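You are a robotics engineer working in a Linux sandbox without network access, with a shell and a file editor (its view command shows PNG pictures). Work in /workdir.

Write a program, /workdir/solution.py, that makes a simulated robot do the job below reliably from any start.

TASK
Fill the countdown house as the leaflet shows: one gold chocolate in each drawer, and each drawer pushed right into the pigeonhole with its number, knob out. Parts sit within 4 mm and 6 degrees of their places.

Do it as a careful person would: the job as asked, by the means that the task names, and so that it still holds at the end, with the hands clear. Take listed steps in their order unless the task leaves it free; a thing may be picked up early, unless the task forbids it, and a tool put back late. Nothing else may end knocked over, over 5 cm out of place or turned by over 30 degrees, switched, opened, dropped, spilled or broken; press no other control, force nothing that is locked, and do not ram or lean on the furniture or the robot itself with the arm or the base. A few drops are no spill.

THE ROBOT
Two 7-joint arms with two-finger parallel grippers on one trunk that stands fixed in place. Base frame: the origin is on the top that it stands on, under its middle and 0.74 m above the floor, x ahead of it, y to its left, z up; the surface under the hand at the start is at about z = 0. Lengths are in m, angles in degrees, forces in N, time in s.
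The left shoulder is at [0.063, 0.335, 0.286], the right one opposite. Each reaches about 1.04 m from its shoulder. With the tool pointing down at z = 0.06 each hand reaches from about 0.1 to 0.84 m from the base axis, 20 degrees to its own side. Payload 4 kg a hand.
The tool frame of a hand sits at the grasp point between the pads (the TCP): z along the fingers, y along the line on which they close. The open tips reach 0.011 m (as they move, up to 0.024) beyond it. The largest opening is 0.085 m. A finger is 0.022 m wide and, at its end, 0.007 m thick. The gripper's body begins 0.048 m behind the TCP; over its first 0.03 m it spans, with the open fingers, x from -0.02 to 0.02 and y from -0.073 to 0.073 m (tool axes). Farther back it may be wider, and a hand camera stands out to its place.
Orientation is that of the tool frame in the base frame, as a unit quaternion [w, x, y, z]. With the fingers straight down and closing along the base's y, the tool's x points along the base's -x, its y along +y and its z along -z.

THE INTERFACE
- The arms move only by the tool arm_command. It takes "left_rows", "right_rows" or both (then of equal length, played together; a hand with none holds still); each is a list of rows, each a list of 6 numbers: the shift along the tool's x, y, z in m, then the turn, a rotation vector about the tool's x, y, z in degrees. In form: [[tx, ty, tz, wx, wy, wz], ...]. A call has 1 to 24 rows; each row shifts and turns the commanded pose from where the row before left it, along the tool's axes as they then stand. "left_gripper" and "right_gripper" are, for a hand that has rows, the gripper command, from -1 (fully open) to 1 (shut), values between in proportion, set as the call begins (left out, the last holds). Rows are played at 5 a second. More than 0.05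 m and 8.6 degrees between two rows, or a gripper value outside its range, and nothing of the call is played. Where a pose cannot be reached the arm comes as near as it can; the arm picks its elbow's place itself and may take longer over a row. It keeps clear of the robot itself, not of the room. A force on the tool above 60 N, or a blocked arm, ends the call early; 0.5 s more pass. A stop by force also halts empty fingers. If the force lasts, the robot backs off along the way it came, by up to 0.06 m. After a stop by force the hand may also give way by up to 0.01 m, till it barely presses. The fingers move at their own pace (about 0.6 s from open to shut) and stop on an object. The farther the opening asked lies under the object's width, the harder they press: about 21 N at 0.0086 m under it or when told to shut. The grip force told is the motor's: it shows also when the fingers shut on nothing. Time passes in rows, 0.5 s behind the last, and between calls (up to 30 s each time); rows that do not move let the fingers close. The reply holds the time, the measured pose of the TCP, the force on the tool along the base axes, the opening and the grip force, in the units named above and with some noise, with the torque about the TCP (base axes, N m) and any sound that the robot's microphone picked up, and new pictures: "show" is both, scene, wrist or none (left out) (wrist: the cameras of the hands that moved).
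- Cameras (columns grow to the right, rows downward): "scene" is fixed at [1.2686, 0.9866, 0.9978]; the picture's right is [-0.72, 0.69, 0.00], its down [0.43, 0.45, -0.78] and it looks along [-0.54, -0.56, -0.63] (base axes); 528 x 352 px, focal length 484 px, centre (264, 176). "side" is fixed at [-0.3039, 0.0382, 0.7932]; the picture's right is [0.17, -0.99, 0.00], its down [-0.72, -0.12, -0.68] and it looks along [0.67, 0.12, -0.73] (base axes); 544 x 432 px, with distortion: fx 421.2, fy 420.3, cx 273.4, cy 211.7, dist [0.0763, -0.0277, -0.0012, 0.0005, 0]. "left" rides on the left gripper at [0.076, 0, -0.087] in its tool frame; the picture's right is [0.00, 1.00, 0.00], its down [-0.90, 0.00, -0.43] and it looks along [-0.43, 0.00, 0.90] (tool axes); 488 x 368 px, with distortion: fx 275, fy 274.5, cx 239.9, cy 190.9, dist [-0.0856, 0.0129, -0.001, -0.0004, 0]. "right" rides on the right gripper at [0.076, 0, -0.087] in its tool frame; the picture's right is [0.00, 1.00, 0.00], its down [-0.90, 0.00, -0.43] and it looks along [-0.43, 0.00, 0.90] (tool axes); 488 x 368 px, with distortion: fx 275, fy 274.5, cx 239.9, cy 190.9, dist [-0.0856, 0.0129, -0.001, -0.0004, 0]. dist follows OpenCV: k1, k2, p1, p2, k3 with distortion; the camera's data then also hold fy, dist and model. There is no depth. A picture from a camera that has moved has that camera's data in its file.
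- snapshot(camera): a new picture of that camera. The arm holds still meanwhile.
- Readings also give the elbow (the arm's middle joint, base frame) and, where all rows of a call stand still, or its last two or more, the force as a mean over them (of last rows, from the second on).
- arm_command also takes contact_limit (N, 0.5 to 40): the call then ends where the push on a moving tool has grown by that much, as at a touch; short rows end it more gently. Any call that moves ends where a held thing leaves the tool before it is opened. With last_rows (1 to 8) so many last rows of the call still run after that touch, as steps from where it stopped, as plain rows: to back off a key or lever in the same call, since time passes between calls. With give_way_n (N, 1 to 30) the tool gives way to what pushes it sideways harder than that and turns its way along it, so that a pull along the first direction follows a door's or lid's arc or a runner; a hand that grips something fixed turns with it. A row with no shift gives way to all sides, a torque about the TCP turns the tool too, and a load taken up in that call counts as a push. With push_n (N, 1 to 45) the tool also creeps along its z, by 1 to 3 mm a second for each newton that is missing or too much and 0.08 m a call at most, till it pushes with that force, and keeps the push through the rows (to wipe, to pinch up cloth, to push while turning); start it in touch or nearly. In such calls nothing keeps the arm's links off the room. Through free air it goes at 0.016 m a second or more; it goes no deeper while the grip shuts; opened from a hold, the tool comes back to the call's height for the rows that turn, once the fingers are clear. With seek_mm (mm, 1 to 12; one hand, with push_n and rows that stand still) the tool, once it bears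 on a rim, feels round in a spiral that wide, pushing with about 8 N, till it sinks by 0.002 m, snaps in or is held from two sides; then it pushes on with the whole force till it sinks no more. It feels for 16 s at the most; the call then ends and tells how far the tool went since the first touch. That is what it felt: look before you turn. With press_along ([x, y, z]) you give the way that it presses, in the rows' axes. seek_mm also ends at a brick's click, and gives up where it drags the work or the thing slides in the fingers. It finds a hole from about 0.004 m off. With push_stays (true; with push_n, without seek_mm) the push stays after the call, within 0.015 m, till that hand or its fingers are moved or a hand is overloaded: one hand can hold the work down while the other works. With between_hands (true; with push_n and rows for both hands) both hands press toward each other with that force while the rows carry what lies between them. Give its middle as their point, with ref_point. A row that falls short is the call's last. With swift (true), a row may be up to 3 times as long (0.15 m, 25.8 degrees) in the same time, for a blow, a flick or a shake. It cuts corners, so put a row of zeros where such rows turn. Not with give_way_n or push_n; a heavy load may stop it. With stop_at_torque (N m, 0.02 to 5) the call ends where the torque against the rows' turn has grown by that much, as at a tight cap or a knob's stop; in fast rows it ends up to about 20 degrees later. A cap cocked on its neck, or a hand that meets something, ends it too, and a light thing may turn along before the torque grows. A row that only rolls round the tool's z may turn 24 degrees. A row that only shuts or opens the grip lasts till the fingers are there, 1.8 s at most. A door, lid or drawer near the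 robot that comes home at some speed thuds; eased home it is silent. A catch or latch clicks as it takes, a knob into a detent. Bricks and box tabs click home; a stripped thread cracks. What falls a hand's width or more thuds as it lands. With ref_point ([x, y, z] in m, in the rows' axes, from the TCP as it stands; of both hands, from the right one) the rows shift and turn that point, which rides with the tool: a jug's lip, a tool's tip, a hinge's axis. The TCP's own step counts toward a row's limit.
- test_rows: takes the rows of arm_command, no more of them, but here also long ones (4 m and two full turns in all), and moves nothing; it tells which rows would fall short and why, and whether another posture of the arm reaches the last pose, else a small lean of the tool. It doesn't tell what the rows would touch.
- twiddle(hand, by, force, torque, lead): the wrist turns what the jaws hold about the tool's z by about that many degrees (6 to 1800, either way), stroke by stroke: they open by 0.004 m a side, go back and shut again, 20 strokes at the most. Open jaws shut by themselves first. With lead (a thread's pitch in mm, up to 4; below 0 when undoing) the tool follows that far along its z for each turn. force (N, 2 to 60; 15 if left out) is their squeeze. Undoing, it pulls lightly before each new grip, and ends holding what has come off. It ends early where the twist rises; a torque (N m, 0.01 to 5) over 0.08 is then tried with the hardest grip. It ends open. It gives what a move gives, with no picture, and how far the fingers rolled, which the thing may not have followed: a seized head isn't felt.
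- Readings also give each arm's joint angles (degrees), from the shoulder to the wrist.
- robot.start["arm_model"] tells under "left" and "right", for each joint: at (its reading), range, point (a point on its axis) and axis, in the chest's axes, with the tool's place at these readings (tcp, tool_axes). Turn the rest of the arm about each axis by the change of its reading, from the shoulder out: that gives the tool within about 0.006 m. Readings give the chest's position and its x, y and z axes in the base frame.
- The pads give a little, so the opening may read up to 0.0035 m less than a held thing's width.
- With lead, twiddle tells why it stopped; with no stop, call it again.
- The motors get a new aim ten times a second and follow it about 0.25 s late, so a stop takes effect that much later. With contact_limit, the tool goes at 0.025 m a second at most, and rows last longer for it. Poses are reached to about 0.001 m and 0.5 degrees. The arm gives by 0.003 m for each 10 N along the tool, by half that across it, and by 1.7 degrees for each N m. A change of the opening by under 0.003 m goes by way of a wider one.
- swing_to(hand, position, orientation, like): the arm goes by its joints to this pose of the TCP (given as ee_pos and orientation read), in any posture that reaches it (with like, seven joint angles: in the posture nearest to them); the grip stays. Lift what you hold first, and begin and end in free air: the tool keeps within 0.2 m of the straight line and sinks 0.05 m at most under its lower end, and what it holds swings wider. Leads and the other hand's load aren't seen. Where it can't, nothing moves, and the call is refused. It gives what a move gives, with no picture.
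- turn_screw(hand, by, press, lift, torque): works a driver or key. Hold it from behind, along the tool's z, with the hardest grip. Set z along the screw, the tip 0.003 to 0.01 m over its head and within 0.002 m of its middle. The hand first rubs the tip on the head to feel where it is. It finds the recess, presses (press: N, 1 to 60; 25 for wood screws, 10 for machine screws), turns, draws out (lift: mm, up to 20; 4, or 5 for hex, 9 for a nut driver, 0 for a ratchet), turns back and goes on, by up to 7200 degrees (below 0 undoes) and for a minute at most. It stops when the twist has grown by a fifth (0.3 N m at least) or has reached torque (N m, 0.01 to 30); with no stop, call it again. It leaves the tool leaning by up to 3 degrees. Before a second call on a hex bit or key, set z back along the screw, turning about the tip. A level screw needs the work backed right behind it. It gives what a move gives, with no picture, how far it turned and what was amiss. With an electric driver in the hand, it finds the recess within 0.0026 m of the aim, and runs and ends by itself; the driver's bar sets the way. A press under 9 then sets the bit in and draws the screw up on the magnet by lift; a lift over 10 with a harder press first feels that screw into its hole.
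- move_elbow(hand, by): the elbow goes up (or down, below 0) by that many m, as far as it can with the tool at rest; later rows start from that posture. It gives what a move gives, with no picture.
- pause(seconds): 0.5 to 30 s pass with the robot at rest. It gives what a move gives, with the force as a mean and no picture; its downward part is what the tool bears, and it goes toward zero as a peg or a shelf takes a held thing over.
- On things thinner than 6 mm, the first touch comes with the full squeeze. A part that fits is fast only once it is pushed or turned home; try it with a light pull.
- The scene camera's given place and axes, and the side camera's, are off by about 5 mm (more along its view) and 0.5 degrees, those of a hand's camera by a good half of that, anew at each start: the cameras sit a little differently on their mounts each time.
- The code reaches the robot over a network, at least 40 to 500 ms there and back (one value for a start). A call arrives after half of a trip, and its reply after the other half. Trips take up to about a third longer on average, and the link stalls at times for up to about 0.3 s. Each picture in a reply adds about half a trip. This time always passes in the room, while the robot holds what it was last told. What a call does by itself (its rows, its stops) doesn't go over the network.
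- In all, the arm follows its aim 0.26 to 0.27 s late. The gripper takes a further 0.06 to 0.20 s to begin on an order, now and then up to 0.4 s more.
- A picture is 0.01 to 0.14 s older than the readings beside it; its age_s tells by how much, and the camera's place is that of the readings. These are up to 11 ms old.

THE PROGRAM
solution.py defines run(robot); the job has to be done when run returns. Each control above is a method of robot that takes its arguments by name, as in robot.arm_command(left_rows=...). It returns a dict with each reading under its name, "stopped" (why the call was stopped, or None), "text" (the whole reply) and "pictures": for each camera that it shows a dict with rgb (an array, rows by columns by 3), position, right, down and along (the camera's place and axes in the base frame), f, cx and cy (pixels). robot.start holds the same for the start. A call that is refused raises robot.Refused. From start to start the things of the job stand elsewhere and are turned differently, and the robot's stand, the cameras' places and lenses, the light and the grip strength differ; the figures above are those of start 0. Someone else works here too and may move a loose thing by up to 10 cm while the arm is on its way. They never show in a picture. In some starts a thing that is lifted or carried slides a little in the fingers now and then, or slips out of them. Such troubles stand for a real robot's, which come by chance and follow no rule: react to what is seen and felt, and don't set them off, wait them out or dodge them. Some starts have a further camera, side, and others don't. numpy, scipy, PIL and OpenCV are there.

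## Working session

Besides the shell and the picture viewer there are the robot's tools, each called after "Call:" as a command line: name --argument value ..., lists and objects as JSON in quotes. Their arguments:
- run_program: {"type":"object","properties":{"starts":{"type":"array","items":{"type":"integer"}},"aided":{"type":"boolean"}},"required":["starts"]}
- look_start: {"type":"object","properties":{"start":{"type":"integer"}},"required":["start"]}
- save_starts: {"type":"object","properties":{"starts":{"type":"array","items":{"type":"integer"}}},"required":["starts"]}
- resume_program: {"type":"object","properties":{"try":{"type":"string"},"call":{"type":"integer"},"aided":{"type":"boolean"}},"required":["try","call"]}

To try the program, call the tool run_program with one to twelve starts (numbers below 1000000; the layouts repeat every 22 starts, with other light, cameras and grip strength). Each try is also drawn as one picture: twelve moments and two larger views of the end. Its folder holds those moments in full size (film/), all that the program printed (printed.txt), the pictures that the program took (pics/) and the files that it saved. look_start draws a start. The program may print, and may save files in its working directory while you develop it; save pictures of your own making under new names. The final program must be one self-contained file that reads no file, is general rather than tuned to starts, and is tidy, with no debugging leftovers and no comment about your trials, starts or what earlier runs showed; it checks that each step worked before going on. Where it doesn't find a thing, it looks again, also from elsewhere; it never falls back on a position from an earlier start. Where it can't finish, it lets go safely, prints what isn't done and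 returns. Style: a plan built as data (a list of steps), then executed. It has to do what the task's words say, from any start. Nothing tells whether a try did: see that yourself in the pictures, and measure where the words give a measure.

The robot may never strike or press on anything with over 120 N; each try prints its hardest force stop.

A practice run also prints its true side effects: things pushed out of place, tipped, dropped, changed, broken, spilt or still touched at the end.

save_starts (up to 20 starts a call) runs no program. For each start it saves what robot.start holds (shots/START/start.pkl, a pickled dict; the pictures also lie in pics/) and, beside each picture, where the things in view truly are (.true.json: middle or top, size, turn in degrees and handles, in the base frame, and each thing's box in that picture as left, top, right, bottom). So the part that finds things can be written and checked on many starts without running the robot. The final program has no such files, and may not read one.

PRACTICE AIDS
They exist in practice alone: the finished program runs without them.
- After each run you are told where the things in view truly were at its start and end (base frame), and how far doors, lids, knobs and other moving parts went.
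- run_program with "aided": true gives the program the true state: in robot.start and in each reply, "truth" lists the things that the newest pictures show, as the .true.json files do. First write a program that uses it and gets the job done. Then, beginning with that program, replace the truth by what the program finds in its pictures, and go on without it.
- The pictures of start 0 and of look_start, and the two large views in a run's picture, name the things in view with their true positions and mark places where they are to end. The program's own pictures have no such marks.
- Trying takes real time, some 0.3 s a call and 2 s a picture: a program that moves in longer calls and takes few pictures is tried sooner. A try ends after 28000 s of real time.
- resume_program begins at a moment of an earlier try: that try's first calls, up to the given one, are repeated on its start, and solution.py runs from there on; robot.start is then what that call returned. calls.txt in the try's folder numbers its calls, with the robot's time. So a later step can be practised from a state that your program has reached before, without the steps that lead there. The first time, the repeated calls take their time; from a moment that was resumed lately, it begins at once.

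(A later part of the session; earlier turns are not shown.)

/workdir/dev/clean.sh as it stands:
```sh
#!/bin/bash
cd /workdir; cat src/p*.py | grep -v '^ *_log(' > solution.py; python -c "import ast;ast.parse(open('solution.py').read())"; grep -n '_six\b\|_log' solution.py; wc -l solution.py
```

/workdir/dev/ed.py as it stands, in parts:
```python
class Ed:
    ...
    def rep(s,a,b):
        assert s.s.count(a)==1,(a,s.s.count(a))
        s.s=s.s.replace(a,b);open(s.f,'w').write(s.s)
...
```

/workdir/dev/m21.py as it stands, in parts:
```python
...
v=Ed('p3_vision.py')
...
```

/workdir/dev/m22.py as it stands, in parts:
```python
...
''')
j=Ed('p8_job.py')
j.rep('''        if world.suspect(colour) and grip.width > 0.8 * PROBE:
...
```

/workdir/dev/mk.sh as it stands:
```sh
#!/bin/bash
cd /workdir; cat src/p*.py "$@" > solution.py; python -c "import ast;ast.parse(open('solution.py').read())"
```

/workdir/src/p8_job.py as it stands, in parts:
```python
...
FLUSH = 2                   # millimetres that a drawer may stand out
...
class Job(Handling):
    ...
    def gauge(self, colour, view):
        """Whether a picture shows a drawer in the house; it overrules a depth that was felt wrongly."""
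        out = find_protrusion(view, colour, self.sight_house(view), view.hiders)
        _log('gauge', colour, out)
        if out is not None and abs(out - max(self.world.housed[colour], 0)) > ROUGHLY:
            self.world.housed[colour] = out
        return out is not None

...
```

```bash
cd /workdir/runs/029_start214; grep -n "STEP\|depth\|gauge\|lined\|pushed\|held\|house" log.txt | sed -n 1,30p; echo; awk 'NR>=120 && NR<=145' log.txt | cut -c1-220; cat printed.txt | head -40; ls | head
```

```text
1:STEP find the things and calibrate the cameras
65:STEP have the red drawer at hand
84:STEP have the red drawer at hand
85:STEP put a chocolate into the red drawer
100:held [ 0.9  0.8  0.5  0.   0.  -0. ] 1.0 0.5277777777777778 0.72727275
116:STEP slide the red drawer into its pigeonhole
128:held [ 0.1 -0.1  0.6  0.7  0.  -0.4] 1.0 0.9215686274509803 1.0
130:house [-2.6  0.3 -0.   0.  -0.2  0.2] 0.7142857142857143 0.4463087248322148 1.0
131:lined [  2.5 -67.9   3.    0.7   0.4  -0.5]
135:held [ 0.1 -0.2  0.  -0.   0.  -0. ] 0.9680851063829787 0.9215686274509803 1.0
137:house [-2.   0.4 -0.1  0.  -0.1  0.2] 0.7301587301587301 0.42424242424242425 1.0
138:lined [ -0.2 -63.9   3.7   0.3   0.    0. ]
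147:depth [-0.  -5.8  2.4 -0.3 -0.   0.1]
152:house [ 0.4 -0.6  1.  -0.1 -0.1  0.1] 0.8944954128440367 0.7364864864864865 1.0
153:gauge red 0
154:STEP have the orange drawer at hand
174:STEP have the orange drawer at hand
175:STEP put a chocolate into the orange drawer
187:held [ 0.3  1.   0.7  0.  -0.  -0. ] 0.9411764705882353 0.4722222222222222 0.8888889
203:STEP have the chocolate upright in the middle of the orange drawer
207:STEP slide the orange drawer into its pigeonhole
219:held [ -0.   -6.   -7.6 -10.   -0.    0.2] 0.9550561797752809 0.8725490196078431 1.0
233:STEP have the orange drawer at hand
234:STEP have the chocolate upright in the middle of the orange drawer
238:STEP have the chocolate upright in the middle of the orange drawer
257:STEP have the chocolate upright in the middle of the orange drawer
276:STEP have the chocolate upright in the middle of the orange drawer
295:STEP slide the orange drawer into its pigeonhole
304:    558.4s cpu 43 left 18 [376.5 230.1  53.1] [-63.  69. -50. 128. -11.  20. 123.]  open 0.2 26N [0.6, 1.0, 0.1] stopped in row 12 (left hand): the held thing left the tool; the commanded pose is now the 
306:SETBACK stopped in row 12 (left hand): the held thing left the tool

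          err [-1.   1.1 -0.6  0.1 -0.2 -0.1] 
  view 20 left
    316.1s cpu 29 left 5 [369.1 302.3  28.7] [-70.  69. -45. 121.  -6.  32. 127.]  open 33.9 0N [0.7, -0.3, 1.1]  
          err [ 0.6 -0.3 -0.4 -0.4 -0.2  0.1] 4
    317.7s cpu 29 left 2 [369.1 302.4  28.6] [-70.  69. -45. 121.  -6.  32. 127.]  open 14.7 35N [-0.1, -0.1, 0.0]  
    322.2s cpu 29 left 18 [431.8 234.8 115.1] [-60.  60. -54. 118. -15.  34. 117.]  open 14.7 35N [-0.6, 0.2, -0.4]  
          err [-1.1  0.1  0.9  0.2  0.1  0.1] 
  view 21 left
held [ 0.1 -0.1  0.6  0.7  0.  -0.4] 1.0 0.9215686274509803 1.0
contents True 1.0 [ 0.5 -0.5]
house [-2.6  0.3 -0.   0.  -0.2  0.2] 0.7142857142857143 0.4463087248322148 1.0
lined [  2.5 -67.9   3.    0.7   0.4  -0.5]
    324.9s cpu 29 left 3 [434.3 230.4 116. ] [-59.  59. -55. 118. -16.  33. 116.]  open 14.7 35N [0.6, 0.8, 0.0]  
          err [0.3 0.4 0.3 0.1 0.3 0. ] 
  view 22 left
held [ 0.1 -0.2  0.  -0.   0.  -0. ] 0.9680851063829787 0.9215686274509803 1.0
contents True 1.0 [ 0.5 -0. ]
house [-2.   0.4 -0.1  0.  -0.1  0.2] 0.7301587301587301 0.42424242424242425 1.0
lined [ -0.2 -63.9   3.7   0.3   0.    0. ]
    328.5s cpu 30 left 7 [436.5 216.2 116. ] [-57.  59. -55. 119. -16.  31. 115.]  open 14.7 35N [2.0, -0.6, -0.4]  
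          err [ 0.3 -1.   0.2 -0.3 -0.1  0. ] 3
    330.5s cpu 30 left 6 [436.8 197.7 114.9] [-55.  60. -56. 121. -18.  27. 114.]  open 14.7 36N [1.3, -0.9, -1.4]  
          err [-0.7  0.5 -1.   0.3  0.2 -0. ] 3
    333.0s cpu 30 left 8 [439.9 172.9 115. ] [-52.  60. -57. 121. -18.  23. 113.]  open 14.7 35N [2.4, 0.7, 0.0]  
          err [ 0.7 -0.2 -0.8  0.1 -0.3 -0. ] 3
    334.3s cpu 30 left 9 [439.8 172.3 114.9] [-52.  60. -57. 121. -18.  23. 113.]  open 14.7 34N [2.6, -1.3, 0.6] stopped in row 2 (left hand): the force on the tool changed by as much as was asked; the c 
Setback in the step to slide the orange drawer into its pigeonhole: the chocolate has slid in the orange drawer
Setback in the step to slide the orange drawer into its pigeonhole: stopped in row 12 (left hand): the held thing left the tool
Setback in the step to have the green drawer at hand: stopped in row 18 (left hand): the held thing left the tool
calls.txt
film
film.png
log.txt
p000.pkl
p001.pkl
p002.pkl
p003.pkl
p004.pkl
p005.pkl
```

```bash
cd /workdir/runs; grep -h "^depth\|^pushed" 029*/log.txt | cut -c1-80 | head -90
```

```text
depth [-0.6  0.9  1.5  0.2 -0.3  0.1]
depth [ 0.6  1.1  1.9 -0.3  0.1  0. ]
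pushed [-0.2 -0.1  0.1  0.   0.1  0. ]
depth [ -0.1 -19.3   1.2  -0.2  -0.1  -0.1]
pushed [ 0.1  0.1  0.3 -0.  -0.   0.3]
depth [ 0.1 -6.1  1.5  0.1 -0.1  0.3]
pushed [-0.5  0.1  0.4 -0.  -0.1 -0.1]
depth [0.4 1.  2.1 0.  0.1 0.2]
depth [ 0.9 -8.8  1.7 -0.  -0.1  0.1]
pushed [ 1.5  0.4  1.4  0.1  0.2 -0.2]
depth [-0.5  0.9  1.5 -0.   0.1 -0.1]
depth [-0.7  0.2  1.9 -0.3  0.2 -0.4]
depth [ -0.6 -55.8   3.7  -0.1   0.1  -0.1]
depth [  0.8 -20.8   1.4  -0.1  -0.4   0.3]
pushed [-1.5  0.  -0.4 -0.  -0.1  0.2]
depth [-0.8 -3.9  0.5 -0.3  0.2  0. ]
pushed [ 0.5  1.1 -0.8 -0.2  0.  -0. ]
depth [ -0.1 -13.    0.8  -0.1  -0.4  -0.1]
pushed [-0.4  0.8  1.1 -0.1  0.  -0.2]
depth [0.1 0.6 1.6 0.  0.1 0.1]
depth [ 0.2  1.   2.4 -0.3  0.   0.4]
depth [ 0.2  0.7  1.5  0.1 -0.1  0.2]
depth [ 1.2  0.8  1.7  0.3  0.2 -0.2]
depth [  0.  -11.5   1.1  -0.   -0.    0.2]
pushed [-0.3  0.8 -0.1 -0.3  0.1  0.5]
depth [-0.5  1.1  1.3  0.1 -0.3  0.4]
depth [-0.1  0.7  1.3 -0.3  0.1  0. ]
depth [0.2 0.9 0.9 0.1 0.1 0.1]
depth [ 0.   0.7  1.2 -0.3  0.1  0. ]
depth [-0.2  0.9  1.2 -0.   0.   0.2]
depth [-0.5  0.8  1.2  0.2  0.1  0.2]
depth [-0.2  0.6  1.8  0.3 -0.  -0.1]
depth [  1.6 -52.3   3.7  -0.4  -0.    0.3]
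depth [  1.1 -22.2   1.2  -0.1  -0.2   0.1]
pushed [ 0.1  1.8 -0.8 -0.3 -0.  -0.1]
depth [ -0.9 -18.6   2.3  -0.1   0.1   0.2]
pushed [ 0.1  1.6 -0.1  0.  -0.   0.1]
depth [-0.5  0.7  1.3 -0.   0.1  0.1]
depth [  0.8 -54.3   3.6  -0.3   0.2   0.4]
depth [  0.9 -21.3   2.    0.   -0.    0.1]
pushed [1.1 0.7 1.2 0.2 0.1 0. ]
depth [ -0.1 -56.4   3.6  -0.4   0.1   0.2]
depth [  0.7 -12.3   1.9   0.2   0.1  -0.1]
pushed [-0.4  1.8  0.5 -0.2 -0.1  0. ]
depth [  0.6 -54.7   2.8  -0.2   0.1  -0.1]
depth [  1.2 -20.8   2.5  -0.   -0.1   0.1]
pushed [ 1.3  1.5 -0.  -0.   0.3 -0.3]
depth [  0.1 -11.5   1.2   0.1  -0.2  -0.1]
pushed [-0.5  1.7  1.1  0.  -0.1  0. ]
depth [  1.  -11.5   1.1  -0.    0.1   0.2]
pushed [ 0.5  2.1  1.4 -0.2 -0.1 -0. ]
depth [  0.6 -55.2   2.7  -0.5   0.1  -0.3]
depth [  1.8 -55.1   2.8   0.1  -0.    0. ]
depth [ -1.1 -11.8   1.6  -0.2  -0.   -0.1]
pushed [-0.7 -0.3  0.1 -0.1  0.  -0.3]
depth [  0.1 -21.3   2.4  -0.1  -0.    0.1]
pushed [ 1.  -0.3  0.1 -0.3 -0.3 -0.3]
depth [ 0.6  0.8  1.4 -0.   0.1  0.2]
depth [ -0.9 -20.2   0.8   0.1  -0.1   0.2]
pushed [-1.1 -0.3 -0.2  0.1  0.1  0.1]
depth [ 1.1 -8.8  1.4  0.  -0.3  0.1]
pushed [ 0.5  0.2  0.2 -0.1 -0.1  0.1]
depth [ -0.6 -12.3   1.9   0.   -0.2   0.2]
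pushed [ 0.1 -0.   0.5 -0.2 -0.2  0.3]
depth [  0.4 -56.9   3.5  -0.2   0.1   0.4]
depth [  2.9 -57.3   2.6   0.4  -0.1  -0.1]
depth [ -2.  -54.7   5.2  -0.1  -0.1   0.1]
depth [ -0.6 -12.3   1.2  -0.    0.1  -0.4]
pushed [ 1.2 -0.5  0.3 -0.4  0.1 -0.2]
depth [  0.4 -56.5   3.5   0.2   0.2  -0.2]
depth [  0.9 -20.6   2.3  -0.3  -0.1   0.2]
pushed [-0.  -0.   0.1  0.   0.   0.1]
depth [-0.  -5.8  2.4 -0.3 -0.   0.1]
depth [-0.7  1.1  1.1 -0.   0.   0. ]
depth [-0.1  0.7  1.3  0.  -0.1  0.2]
depth [  0.3 -12.2   1.9   0.    0.1   0. ]
pushed [ 0.6  2.2 -0.4 -0.1 -0.  -0. ]
depth [ 0.1  0.6  1.7 -0.2  0.  -0.3]
depth [ 0.   0.8  1.6 -0.  -0.1  0.1]
depth [ 0.1  1.1  1.7 -0.1 -0.1 -0.1]
depth [ -0.2 -12.1   1.1  -0.2  -0.1   0. ]
pushed [-0.2  3.1  0.5  0.  -0.1  0.4]
```

```bash
cd /workdir/runs/029_start206; n=$(grep -n "put a chocolate into the teal" log.txt | head -1 | cut -d: -f1); awk -v n=$n 'NR>=n && NR<=n+85' log.txt | cut -c1-200
```

```text
STEP put a chocolate into the teal drawer
    711.5s cpu 63 left 11 [404.2 213.1 341.4] [  5.   8. -16.  92.   3.  81. 105.]  open 22.5 0N [0.7, 0.3, 0.4]  
          err [ 0.6 -0.8 -1.4 -0.2 -0.4  0. ] 
    725.6s cpu 63 right 10 [224.5 116.7  90.1] [ 45.  39. -13. 103. -28.  41. 110.]  open 40.0 0N [0.2, 0.5, -0.3]  
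          err [-1.4  0.8  1.4  0.1 -0.2  0. ] 
  view 55 right
    729.6s cpu 64 right 4 [201.8 133.4  33.3] [ 47.  46. -15. 104. -29.  32. 111.]  open 40.0 0N [-0.6, 0.2, 0.2]  
          err [-0.   0.4 -0.8  0.1 -0.2  0. ] 4
    731.1s cpu 64 right 2 [201.9 133.4  33.5] [ 46.  47. -16. 104. -29.  32. 111.]  open 22.2 8N [-0.4, 0.2, -0.1]  
    736.5s cpu 64 right 24 [ 459.1 -161.7   82.9] [  6.  45.  -6.  91. -16.  63. 142.]  open 22.2 8N [-0.5, 0.6, -0.8]  
          err [ 0.2  0.1 -0.2 -0.3 -0.2 -0.2] 
  view 56 right
held [-0.9 -0.7 -1.1 -0.   0.   0. ] 1.0 0.5277777777777778 0.9
    738.5s cpu 64 right 4 [ 413.3 -127.4   82.4] [ 10.  42.  -7.  99. -19.  57. 140.]  open 22.2 8N [-0.4, 0.8, -0.6]  
          err [ 0.3  0.   0.4  0.1 -0.1  0.1] 
    739.8s cpu 64 right 3 [ 413.5 -127.7   78.2] [ 10.  42.  -7.  99. -19.  57. 140.]  open 22.2 8N [-0.3, 0.2, -0.3]  
          err [ 0.4 -0.1 -0.5  0.2  0.   0.1] 
    742.9s cpu 64 right 12 [ 413.5 -127.5   39.5] [  9.  46.  -8. 100. -19.  52. 142.]  open 22.2 8N [0.6, 0.4, -0.7]  
          err [ 0.2  0.1  0.2 -0.3  0.1 -0.2] 2
release [   0.3   -0.2    7.4   -0.    -0.4 -143. ]
    744.1s cpu 64 right 2 [ 413.6 -127.5   39.6] [  9.  46.  -8. 100. -19.  52. 142.]  open 24.0 0N [-0.3, 0.1, 0.0]  
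    745.4s cpu 64 right 3 [ 414.5 -128.    41.6] [  9.  46.  -8. 100. -19.  52. 142.]  open 24.2 0N [0.6, 0.6, -0.7]  
          err [-0.9  0.1 -0.4  0.   0.   0. ] 
    747.2s cpu 64 right 2 [ 414.5 -128.    41.5] [  9.  46.  -8. 100. -19.  52. 142.]  open 20.6 0N [0.0, -0.6, 0.1]  
    749.7s cpu 64 right 9 [ 457.1 -159.8   82.4] [  6.  45.  -6.  91. -17.  63. 142.]  open 22.1 0N [-0.3, 0.5, 0.1]  
          err [ 0.8  0.5  0.6  0.  -0.2 -0.1] 
  view 57 right
filled [-7.  -1.5  0. ]
STEP have the chocolate upright in the middle of the teal drawer
    751.5s cpu 64 right 3 [ 465.5 -170.1   83.2] [  5.  45.  -5.  91. -18.  63. 142.]  open 17.9 0N [-0.1, 0.3, -1.0]  
          err [-0.7 -0.6 -0.4  0.2  0.1  0.2] 
  view 58 right
    753.4s cpu 64 right 4 [ 422.7 -133.6   83.9] [  8.  42.  -7.  98. -19.  58. 139.]  open 17.9 0N [-0.9, 0.4, -0.3]  
          err [ 1.   0.1 -0.4  0.   0.1  0.2] 
    754.6s cpu 64 right 3 [ 423.2 -133.9   65.3] [  8.  44.  -8.  99. -19.  55. 140.]  open 17.9 0N [1.0, 0.2, -0.3]  
          err [-0.3  0.2  0.8 -0.4 -0.1 -0. ] 
    757.1s cpu 64 right 15 [ 423.8 -134.5   52.3] [  9.  45.  -7.  99. -20.  53. 141.]  open 17.9 0N [0.0, 0.3, -0.4] stopped in row 9 (right hand): the force on the tool changed by as much as was ask
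          err [  4.7   0.1 -11.3  -0.4  -0.1  -0. ] 2
pinch 11.195727491759671 18.0 [-6.5 -1.5  0. ] [(array([-7.1, -1.9, 15. ]), 0)]
    759.6s cpu 64 right 9 [ 465.3 -169.    82. ] [  5.  45.  -6.  91. -17.  63. 141.]  open 17.9 0N [0.7, 0.3, 0.0]  
          err [-0.4  0.1  1.   0.3  0.1 -0.3] 
  view 59 right
centred 1.0 [-6.7 -1.7  0. ] [(array([-6.3, -1.2, 15. ]), 0)]
STEP have the chocolate upright in the middle of the teal drawer
    761.4s cpu 65 right 3 [ 466.  -169.4   83.5] [  5.  45.  -6.  90. -17.  64. 141.]  open 17.9 0N [0.1, -0.2, 0.8]  
          err [ 0.2  0.1 -0.3  0.2  0.1 -0.1] 
  view 60 right
    763.3s cpu 65 right 4 [ 423.9 -135.2   83.3] [  9.  42.  -6.  98. -20.  58. 139.]  open 17.9 0N [0.6, 0.3, -0.4]  
          err [-0.5 -0.2 -0.5  0.  -0.   0.4] 
    764.6s cpu 65 right 3 [ 422.9 -134.3   66. ] [  9.  44.  -7.  99. -19.  55. 140.]  open 17.9 0N [0.1, -0.3, 0.4]  
          err [ 0.5 -0.2  0.4  0.2 -0.2 -0.2] 
    767.4s cpu 65 right 15 [ 423.6 -133.8   49.5] [  8.  46.  -7.  99. -19.  53. 140.]  open 17.9 0N [-0.6, -0.8, -0.9] stopped in row 11 (right hand): the force on the tool changed by as much as was 
          err [ 4.5  0.7 -8.3  0.2 -0.2 -0.2] 2
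pinch 8.395727491759674 18.0 [-6.5 -1.5  0. ] [(array([-6.3, -1.2, 15. ]), 0)]
    768.8s cpu 65 right 3 [ 422.4 -133.2   46.5] [  8.  46.  -7.  99. -20.  53. 141.]  open 17.9 0N [0.4, -0.4, 0.3]  
          err [-0.1 -0.3  3.3 -0.1  0.1  0.1] 
    770.7s cpu 65 right 6 [ 414.7 -129.3   44.7] [  9.  46.  -8. 101. -20.  51. 140.]  open 18.6 1N [0.1, -1.6, 2.5]  
          err [ 0.1 -0.1  2.  -0.  -0.1 -0. ] 
    773.6s cpu 65 right 11 [ 465.9 -170.    81.5] [  4.  45.  -7.  91. -16.  62. 141.]  open 18.0 0N [1.0, -0.6, -0.1]  
          err [-0.9 -0.4  1.3 -0.3  0.  -0.2] 
  view 61 right
centred 0.6627107400024237 [0.  1.5 0. ] [(array([-1. ,  1.8, 15. ]), 0)]
STEP slide the teal drawer into its pigeonhole
    777.0s cpu 65 right 11 [ 571.  -256.6  340.9] [  9.  29.   2.  62.  -1.  89. 133.]  open 18.0 0N [0.2, 0.8, -0.2]  
          err [-0.1  1.7 -0.9 -0.   0.3  0.2] 
    793.9s cpu 65 left 11 [479.5 -41.1  92.4] [  8.  64. -18.  70. -36.  74. 129.]  open 34.5 0N [0.7, -0.3, -0.2]  
          err [-1.3 -0.1 -2.5  0.2  0.   0. ] 
  view 62 left
    799.2s cpu 66 left 5 [446.2 -84.6  27.9] [ 12.  69. -18.  73. -39.  65. 132.]  open 34.5 0N [-0.4, 0.0, -0.2]  
          err [ 0.9 -0.1  1.4  0.1  0.   0.1] 4
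    800.6s cpu 66 left 2 [446.4 -84.5  27.9] [ 12.  69. -18.  73. -39.  65. 132.]  open 14.6 30N [-0.1, -0.1, -0.2]  
    803.3s cpu 66 left 10 [405.6 -80.5  66.2] [ 11.  61. -21.  87. -43.  58. 134.]  open 14.6 30N [0.0, 0.2, -0.4]  
          err [ 0.   0.1  0.6 -0.2 -0.1 -0.1] 
  view 63 left
held [-0.1 -0.1  0.4  0.2 -0.2 -0.5] 1.0 0.9215686274509803 0.9444444
contents True 0.962963 [0.  1.5]
house [ 0.2 -0.3  0.2 -0.   0.  -0. ] 1.0 0.2483221476510067 1.0
lined [ -0.  -67.4   3.3   0.1  -0.4  -0.5]
    805.3s cpu 66 left 3 [403.3 -82.8  67. ] [ 11.  61. -21.  88. -43.  56. 135.]  open 14.6 30N [-0.4, 0.2, 0.5]  
          err [ 0.3  0.  -0.5 -0.1 -0.   0.1] 
  view 64 left
held [-0.4 -0.2  0.2 -0.1  0.1  0.1] 1.0 0.9117647058823529 0.9444444
contents True 0.962963 [0.  1.5]
house [-0.1 -0.3  0.3  0.   0.  -0. ] 0.9696969696969697 0.2222222222222222 1.0
lined [ -0.1 -64.4   4.2  -0.1   0.1  -0. ]
    808.0s cpu 67 left 7 [394.3 -94.3  65. ] [ 12.  61. -22.  88. -44.  54. 134.]  open 14.6 30N [0.2, 0.7, -0.8]  
```

```bash
cd /workdir/runs; grep -h "^centred\|^filled" 029*/log.txt | cut -c1-120 | head -100
```

```text
filled [ 2.5 -0.  -0. ]
centred 1.0 [-1.  5. -0.] [(array([ 0.2,  4.2, 15. ]), 0)]
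centred 0.8038838649002585 [ 1. -0. -0.] [(array([ 0.7,  0.2, 15. ]), 0)]
filled [-0.5 -1.   0. ]
centred 0.8038838649002585 [-0.5 -1.   0. ] [(array([-0.1, -0.5, 15. ]), 0)]
filled [-2.  0.  0.]
centred 0.8038838649002585 [-1.  0.  0.] [(array([-0.7,  0. , 15. ]), 0)]
filled [-0.3 -0.3  0. ]
centred 0.8038838649002585 [0. 0. 0.] [(array([ 0., -1., 15.]), 0)]
filled [1.  0.5 0. ]
centred 0.8038838649002585 [0.7 0.3 0. ] [(array([ 0.6, -0. , 15. ]), 0)]
filled [-1.5 -0.   0. ]
centred 0.8038838649002585 [-0.3  0.7  0. ] [(array([ 0.,  1., 15.]), 0)]
filled [ 2.5 -0.   0. ]
centred 0.8038838649002585 [1.5 1.  0. ] []
filled [-1.5  0.5  0. ]
centred 0.8038838649002585 [-1. -0.  0.] [(array([-1.8,  0. , 15. ]), 0)]
filled [1. 0. 0.]
filled [ 3. -0. -0.]
centred 3.9999999989999995 [ 3. -0. -0.] [(array([ 3.8,  0.3, 15. ]), 0)]
centred 4.0 [ 2.5 -2.  -0. ] [(array([ 3.1, -2.5, 15. ]), 0)]
centred 3.2191311908008964 [ 1.   2.5 -0. ] [(array([ 0.3,  1.8, 15. ]), 0)]
centred 2.3870808966938317 [ 1.5 -2.  -0. ] [(array([ 1. , -2.7, 15. ]), 0)]
filled [1.  0.5 0. ]
filled [ 1.5  0.  -0. ]
filled [-1.5 -0.   0. ]
filled [ 3.  0. -0.]
centred 2.387080896693776 [-0.  0. -0.] [(array([-0.1,  0.2, 15. ]), 0)]
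filled [-2. -0.  0.]
filled [-0. -0.  0.]
filled [0.5 0.  0. ]
filled [ 1. -0. -0.]
filled [ 1.  0. -0.]
filled [ 1.5 -0.   0. ]
filled [-7.  -1.5  0. ]
centred 1.0 [-6.7 -1.7  0. ] [(array([-6.3, -1.2, 15. ]), 0)]
centred 0.6627107400024237 [0.  1.5 0. ] [(array([-1. ,  1.8, 15. ]), 0)]
filled [ 0.  -0.5 -0. ]
filled [ 0.  -0.5  0. ]
filled [ 0.5 -0.   0. ]
filled [ 3.5 -0.   0. ]
centred 1.9999999997142728 [ 1. -2.  0.] [(array([ 0.2, -2.7, 15. ]), 0)]
filled [ 3.  0. -0.]
centred 1.3333333332698603 [-0.7 -1.3 -0. ] [(array([-0.6, -1.4, 15. ]), 0)]
filled [-2.   0.5 -0. ]
filled [3.  1.5 0. ]
centred 0.733088285476963 [ 0.5 -2.   0. ] [(array([ 0.3, -1.7, 15. ]), 0)]
filled [ 1. -0.  0.]
filled [ 2.  -0.5 -0. ]
filled [ 1.5 -1.  -0. ]
filled [ 1.   0.5 -0. ]
filled [1. 2. 0.]
filled [ 2. -0.  0.]
filled [ 1.  -0.5  0. ]
filled [ 0. -2.  0.]
filled [-0.   0.5  0. ]
filled [ 1. -0. -0.]
filled [-0.5  0.   0. ]
filled [-3.  2.  0.]
centred 1.5547001960714282 [-0.  1.  0.] []
filled [ 1. -0. -0.]
filled [5. 1. 0.]
centred 4.0 [-1.  4.  0.] [(array([-0.6,  4.1, 15. ]), 0)]
centred 0.9683046877811126 [ 0.5 -3.   0. ] [(array([ 0.6, -3. , 15. ]), 0)]
centred 0.9683046877810895 [0. 0. 0.] [(array([-0.1,  0.1, 15. ]), 0)]
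centred 0.9683046877810895 [0. 2. 0.] [(array([ 0.3,  2. , 15. ]), 0)]
filled [-1.  0.  0.]
centred 0.9683046877810895 [-1.  0.  0.] [(array([-0.5,  0.8, 15. ]), 0)]
filled [-2. -1.  0.]
centred 0.9683046877810895 [-2.  -1.5  0. ] [(array([-2.1, -0.3, 15. ]), 0)]
filled [-2.  1.  0.]
centred 0.9683046877810895 [-1.5 -0.   0. ] [(array([-0.9,  0.2, 15. ]), 0)]
filled [-0.5  0.   0. ]
centred 0.9683046877810895 [-0.5 -0.   0. ] [(array([ 0.1,  0.1, 15. ]), 0)]
filled [0.  1.5 0. ]
centred 0.9683046877810895 [0.  1.5 0. ] []
filled [-1.   0.5  0. ]
centred 0.9683046877810895 [-0.7  0.7  0. ] [(array([-0.8,  1.2, 15. ]), 0)]
```

```bash
cd /workdir/dev; cat > m24.py <<'E'
from ed import Ed
e=Ed('p8_job.py')
e.rep('''        """Whether a picture shows a drawer in the house; it overrules a depth that was felt wrongly."""''','''        """Whether a picture shows a drawer in the house; at another depth than was felt, it needs a push."""''')
e.rep('''            self.world.housed[colour] = out
        return out is not None''','''            self.world.housed[colour] = max(out, FLUSH + 1)
        return out is not None''')
E
PYTHONPATH=. python m24.py; cat core.py rp.py; cd ..; sed -n 55,72p runs/029_start211/log.txt | cut -c1-200; export OMP_NUM_THREADS=1; python - <<'E'
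import pickle,numpy as np
for k in range(8,17):
    p=pickle.load(open(f'/workdir/runs/029_start211/p{k:03d}.pkl','rb'))
    print(k,{c:(round(v['glint'],2),round(v['outline'],2),round(v['share'],2),v['pose'][:2,3].round(4)) for c,v in p['world']['filled'].items()})
E
```

```text
import glob as _g,pickle,time,sys
sys.path.insert(0,'/workdir/dev')
for _f in sorted(_g.glob('/workdir/src/p*.py')): exec(compile(open(_f).read(),_f,'exec'))
from mont import mont
from tr import truth
np.set_printoptions(suppress=True,linewidth=170,precision=2)
_log=lambda *a:None;_six=lambda a,b:np.r_[(inverse(a)@b)[:3,3]*1000,turn_between(a,b)]
def L(run,k): return pickle.load(open(f'/workdir/runs/{run}/p{k:03d}.pkl','rb'))
def tpose(t):
    T=on_table(*t['centre'][:2],t['yaw'])
    return T@shift(y=-.0195) if 'drawer' in t['name'] else T
def draw(v,items,s=2):
    im=cv2.resize(v.image.astype(np.uint8)[...,::-1]*(0.6+0.4*v.clear[...,None]),None,fx=s,fy=s,interpolation=cv2.INTER_CUBIC).clip(0,255).astype(np.uint8)
    for sh,T in items:
        P,W=sh.edges(apply(inverse(T),v.eye))
        for u in v.project(apply(T,P)): cv2.circle(im,tuple(((u+.5)*s-.5).round().astype(int)),1,(255,0,255),-1)
        for nm,P in sh.paints(apply(inverse(T),v.eye))[1:]:
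            for u in v.project(apply(T,P)): cv2.circle(im,tuple(((u+.5)*s-.5).round().astype(int)),1,(255,255,0),-1)
    return im
def V(p,mount=None):
    m=mount if mount is not None else p.get('mount')
    return View(p,np.eye(4) if m is None else m,p['opening'])
def wdraw(v,poses,s=1.5,k=None):
    im=draw(v,[(shape_of(n),T) for n,T in poses.items()],s)
    if k is not None: cv2.putText(im,str(k),(8,24),0,0.8,(0,255,255),2)
    return im
exec(open('/workdir/dev/core.py').read())
class R: pass
def replay(run,k):
    """A Job in the state that it had just before view k."""
    s=int(run.split('start')[1]);p=L(run,k);r=R()
    import os
    r.start=pickle.load(open(f'/workdir/shots/{s if os.path.exists(f"/workdir/shots/{s}") else s%22}/start.pkl','rb'))
    j=Job(r);j.hands[0].reading.update(p['last'])
    for n,v in p['world'].items():
        if isinstance(v,dict): getattr(j.world,n).update(v)
        else: setattr(j.world,n,v)
    for c,d in list(j.world.filled.items()):
        o=R();o.__dict__.update(d);j.world.filled[c]=o
    j.choose_parks()
    j.busy=j.hands[p['cam']=='right'];j.surveyed=True
    return j
    174.4s cpu 20 left 9 [392.4 -88.1 339. ] [52. 31.  2. 58. -1. 91.  0.]  open 85.0 0N [-0.5, 0.8, 0.7]  
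          err [ 2.1  2.8  1.  -0.1  0.  -0. ] 
    184.3s cpu 20 left 8 [ 394.  -174.9  113.6] [  65.   58.    9.   51.    4.   81. -130.]  open 85.0 0N [0.8, -0.3, 0.2]  
          err [-0.2  0.4  1.7  0.1 -0.1 -0. ] 
  view 11 left
    189.4s cpu 22 left 10 [ 314.2 -150.2  340.3] [  65.   33.    6.   55.   -3.   92. -129.]  open 85.0 0N [-0.2, 0.6, -0.3]  
          err [ 1.8 -0.2 -0.3 -0.1  0.3  0.1] 
  view 12 right
STEP have the red drawer at hand
    212.8s cpu 24 right 8 [ 407.4 -324.6  101.3] [-32.  32. -45. 120.  35.  42. 142.]  open 61.1 0N [-0.4, 0.0, -0.1]  
          err [-1.4  5.2  1.5 -0.1  0.3 -0.3] 
  view 13 right
SETBACK the red drawer's contents aren't as they were
    216.5s cpu 24 right 9 [ 406.4 -329.9  340.8] [-53.  12. -63.  94.  11.  81. 166.]  open 61.1 0N [-0.3, 0.6, -1.4]  
          err [ 2.7 -4.7 -0.8 -0.  -0.3 -0. ] 
  view 14 right
STEP have the red drawer at hand
    235.0s cpu 39 right 8 [ 403.  -332.1  104. ] [-34.  32. -46. 121.  34.  42. 143.]  open 61.1 0N [0.2, 1.0, 0.5]  
8 {'red': (np.float32(0.88), np.float32(0.27), np.float32(1.0), array([0.0085, 0.0155]))}
9 {'red': (np.float32(0.88), np.float32(0.27), np.float32(1.0), array([0.0085, 0.0155]))}
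10 {'red': (np.float32(0.88), np.float32(0.27), np.float32(1.0), array([0.0085, 0.0155]))}
11 {'red': (np.float32(0.88), np.float32(0.27), np.float32(1.0), array([0.0085, 0.0155]))}
12 {'red': (np.float32(0.88), np.float32(0.27), np.float32(1.0), array([0.0085, 0.0155]))}
13 {'red': (np.float32(0.88), np.float32(0.27), np.float32(1.0), array([0.0085, 0.0155]))}
14 {}
15 {}
16 {}
```

```bash
cd /workdir; dev/clean.sh; cp solution.py dev/clean_030.py; dev/mk.sh dev/debug.py; rm -rf dev/src_030; cp -r src dev/src_030; df -h /workdir | tail -1
```

```text
2524 solution.py
/dev/vda        252G  6.5G   75G   8% /
```

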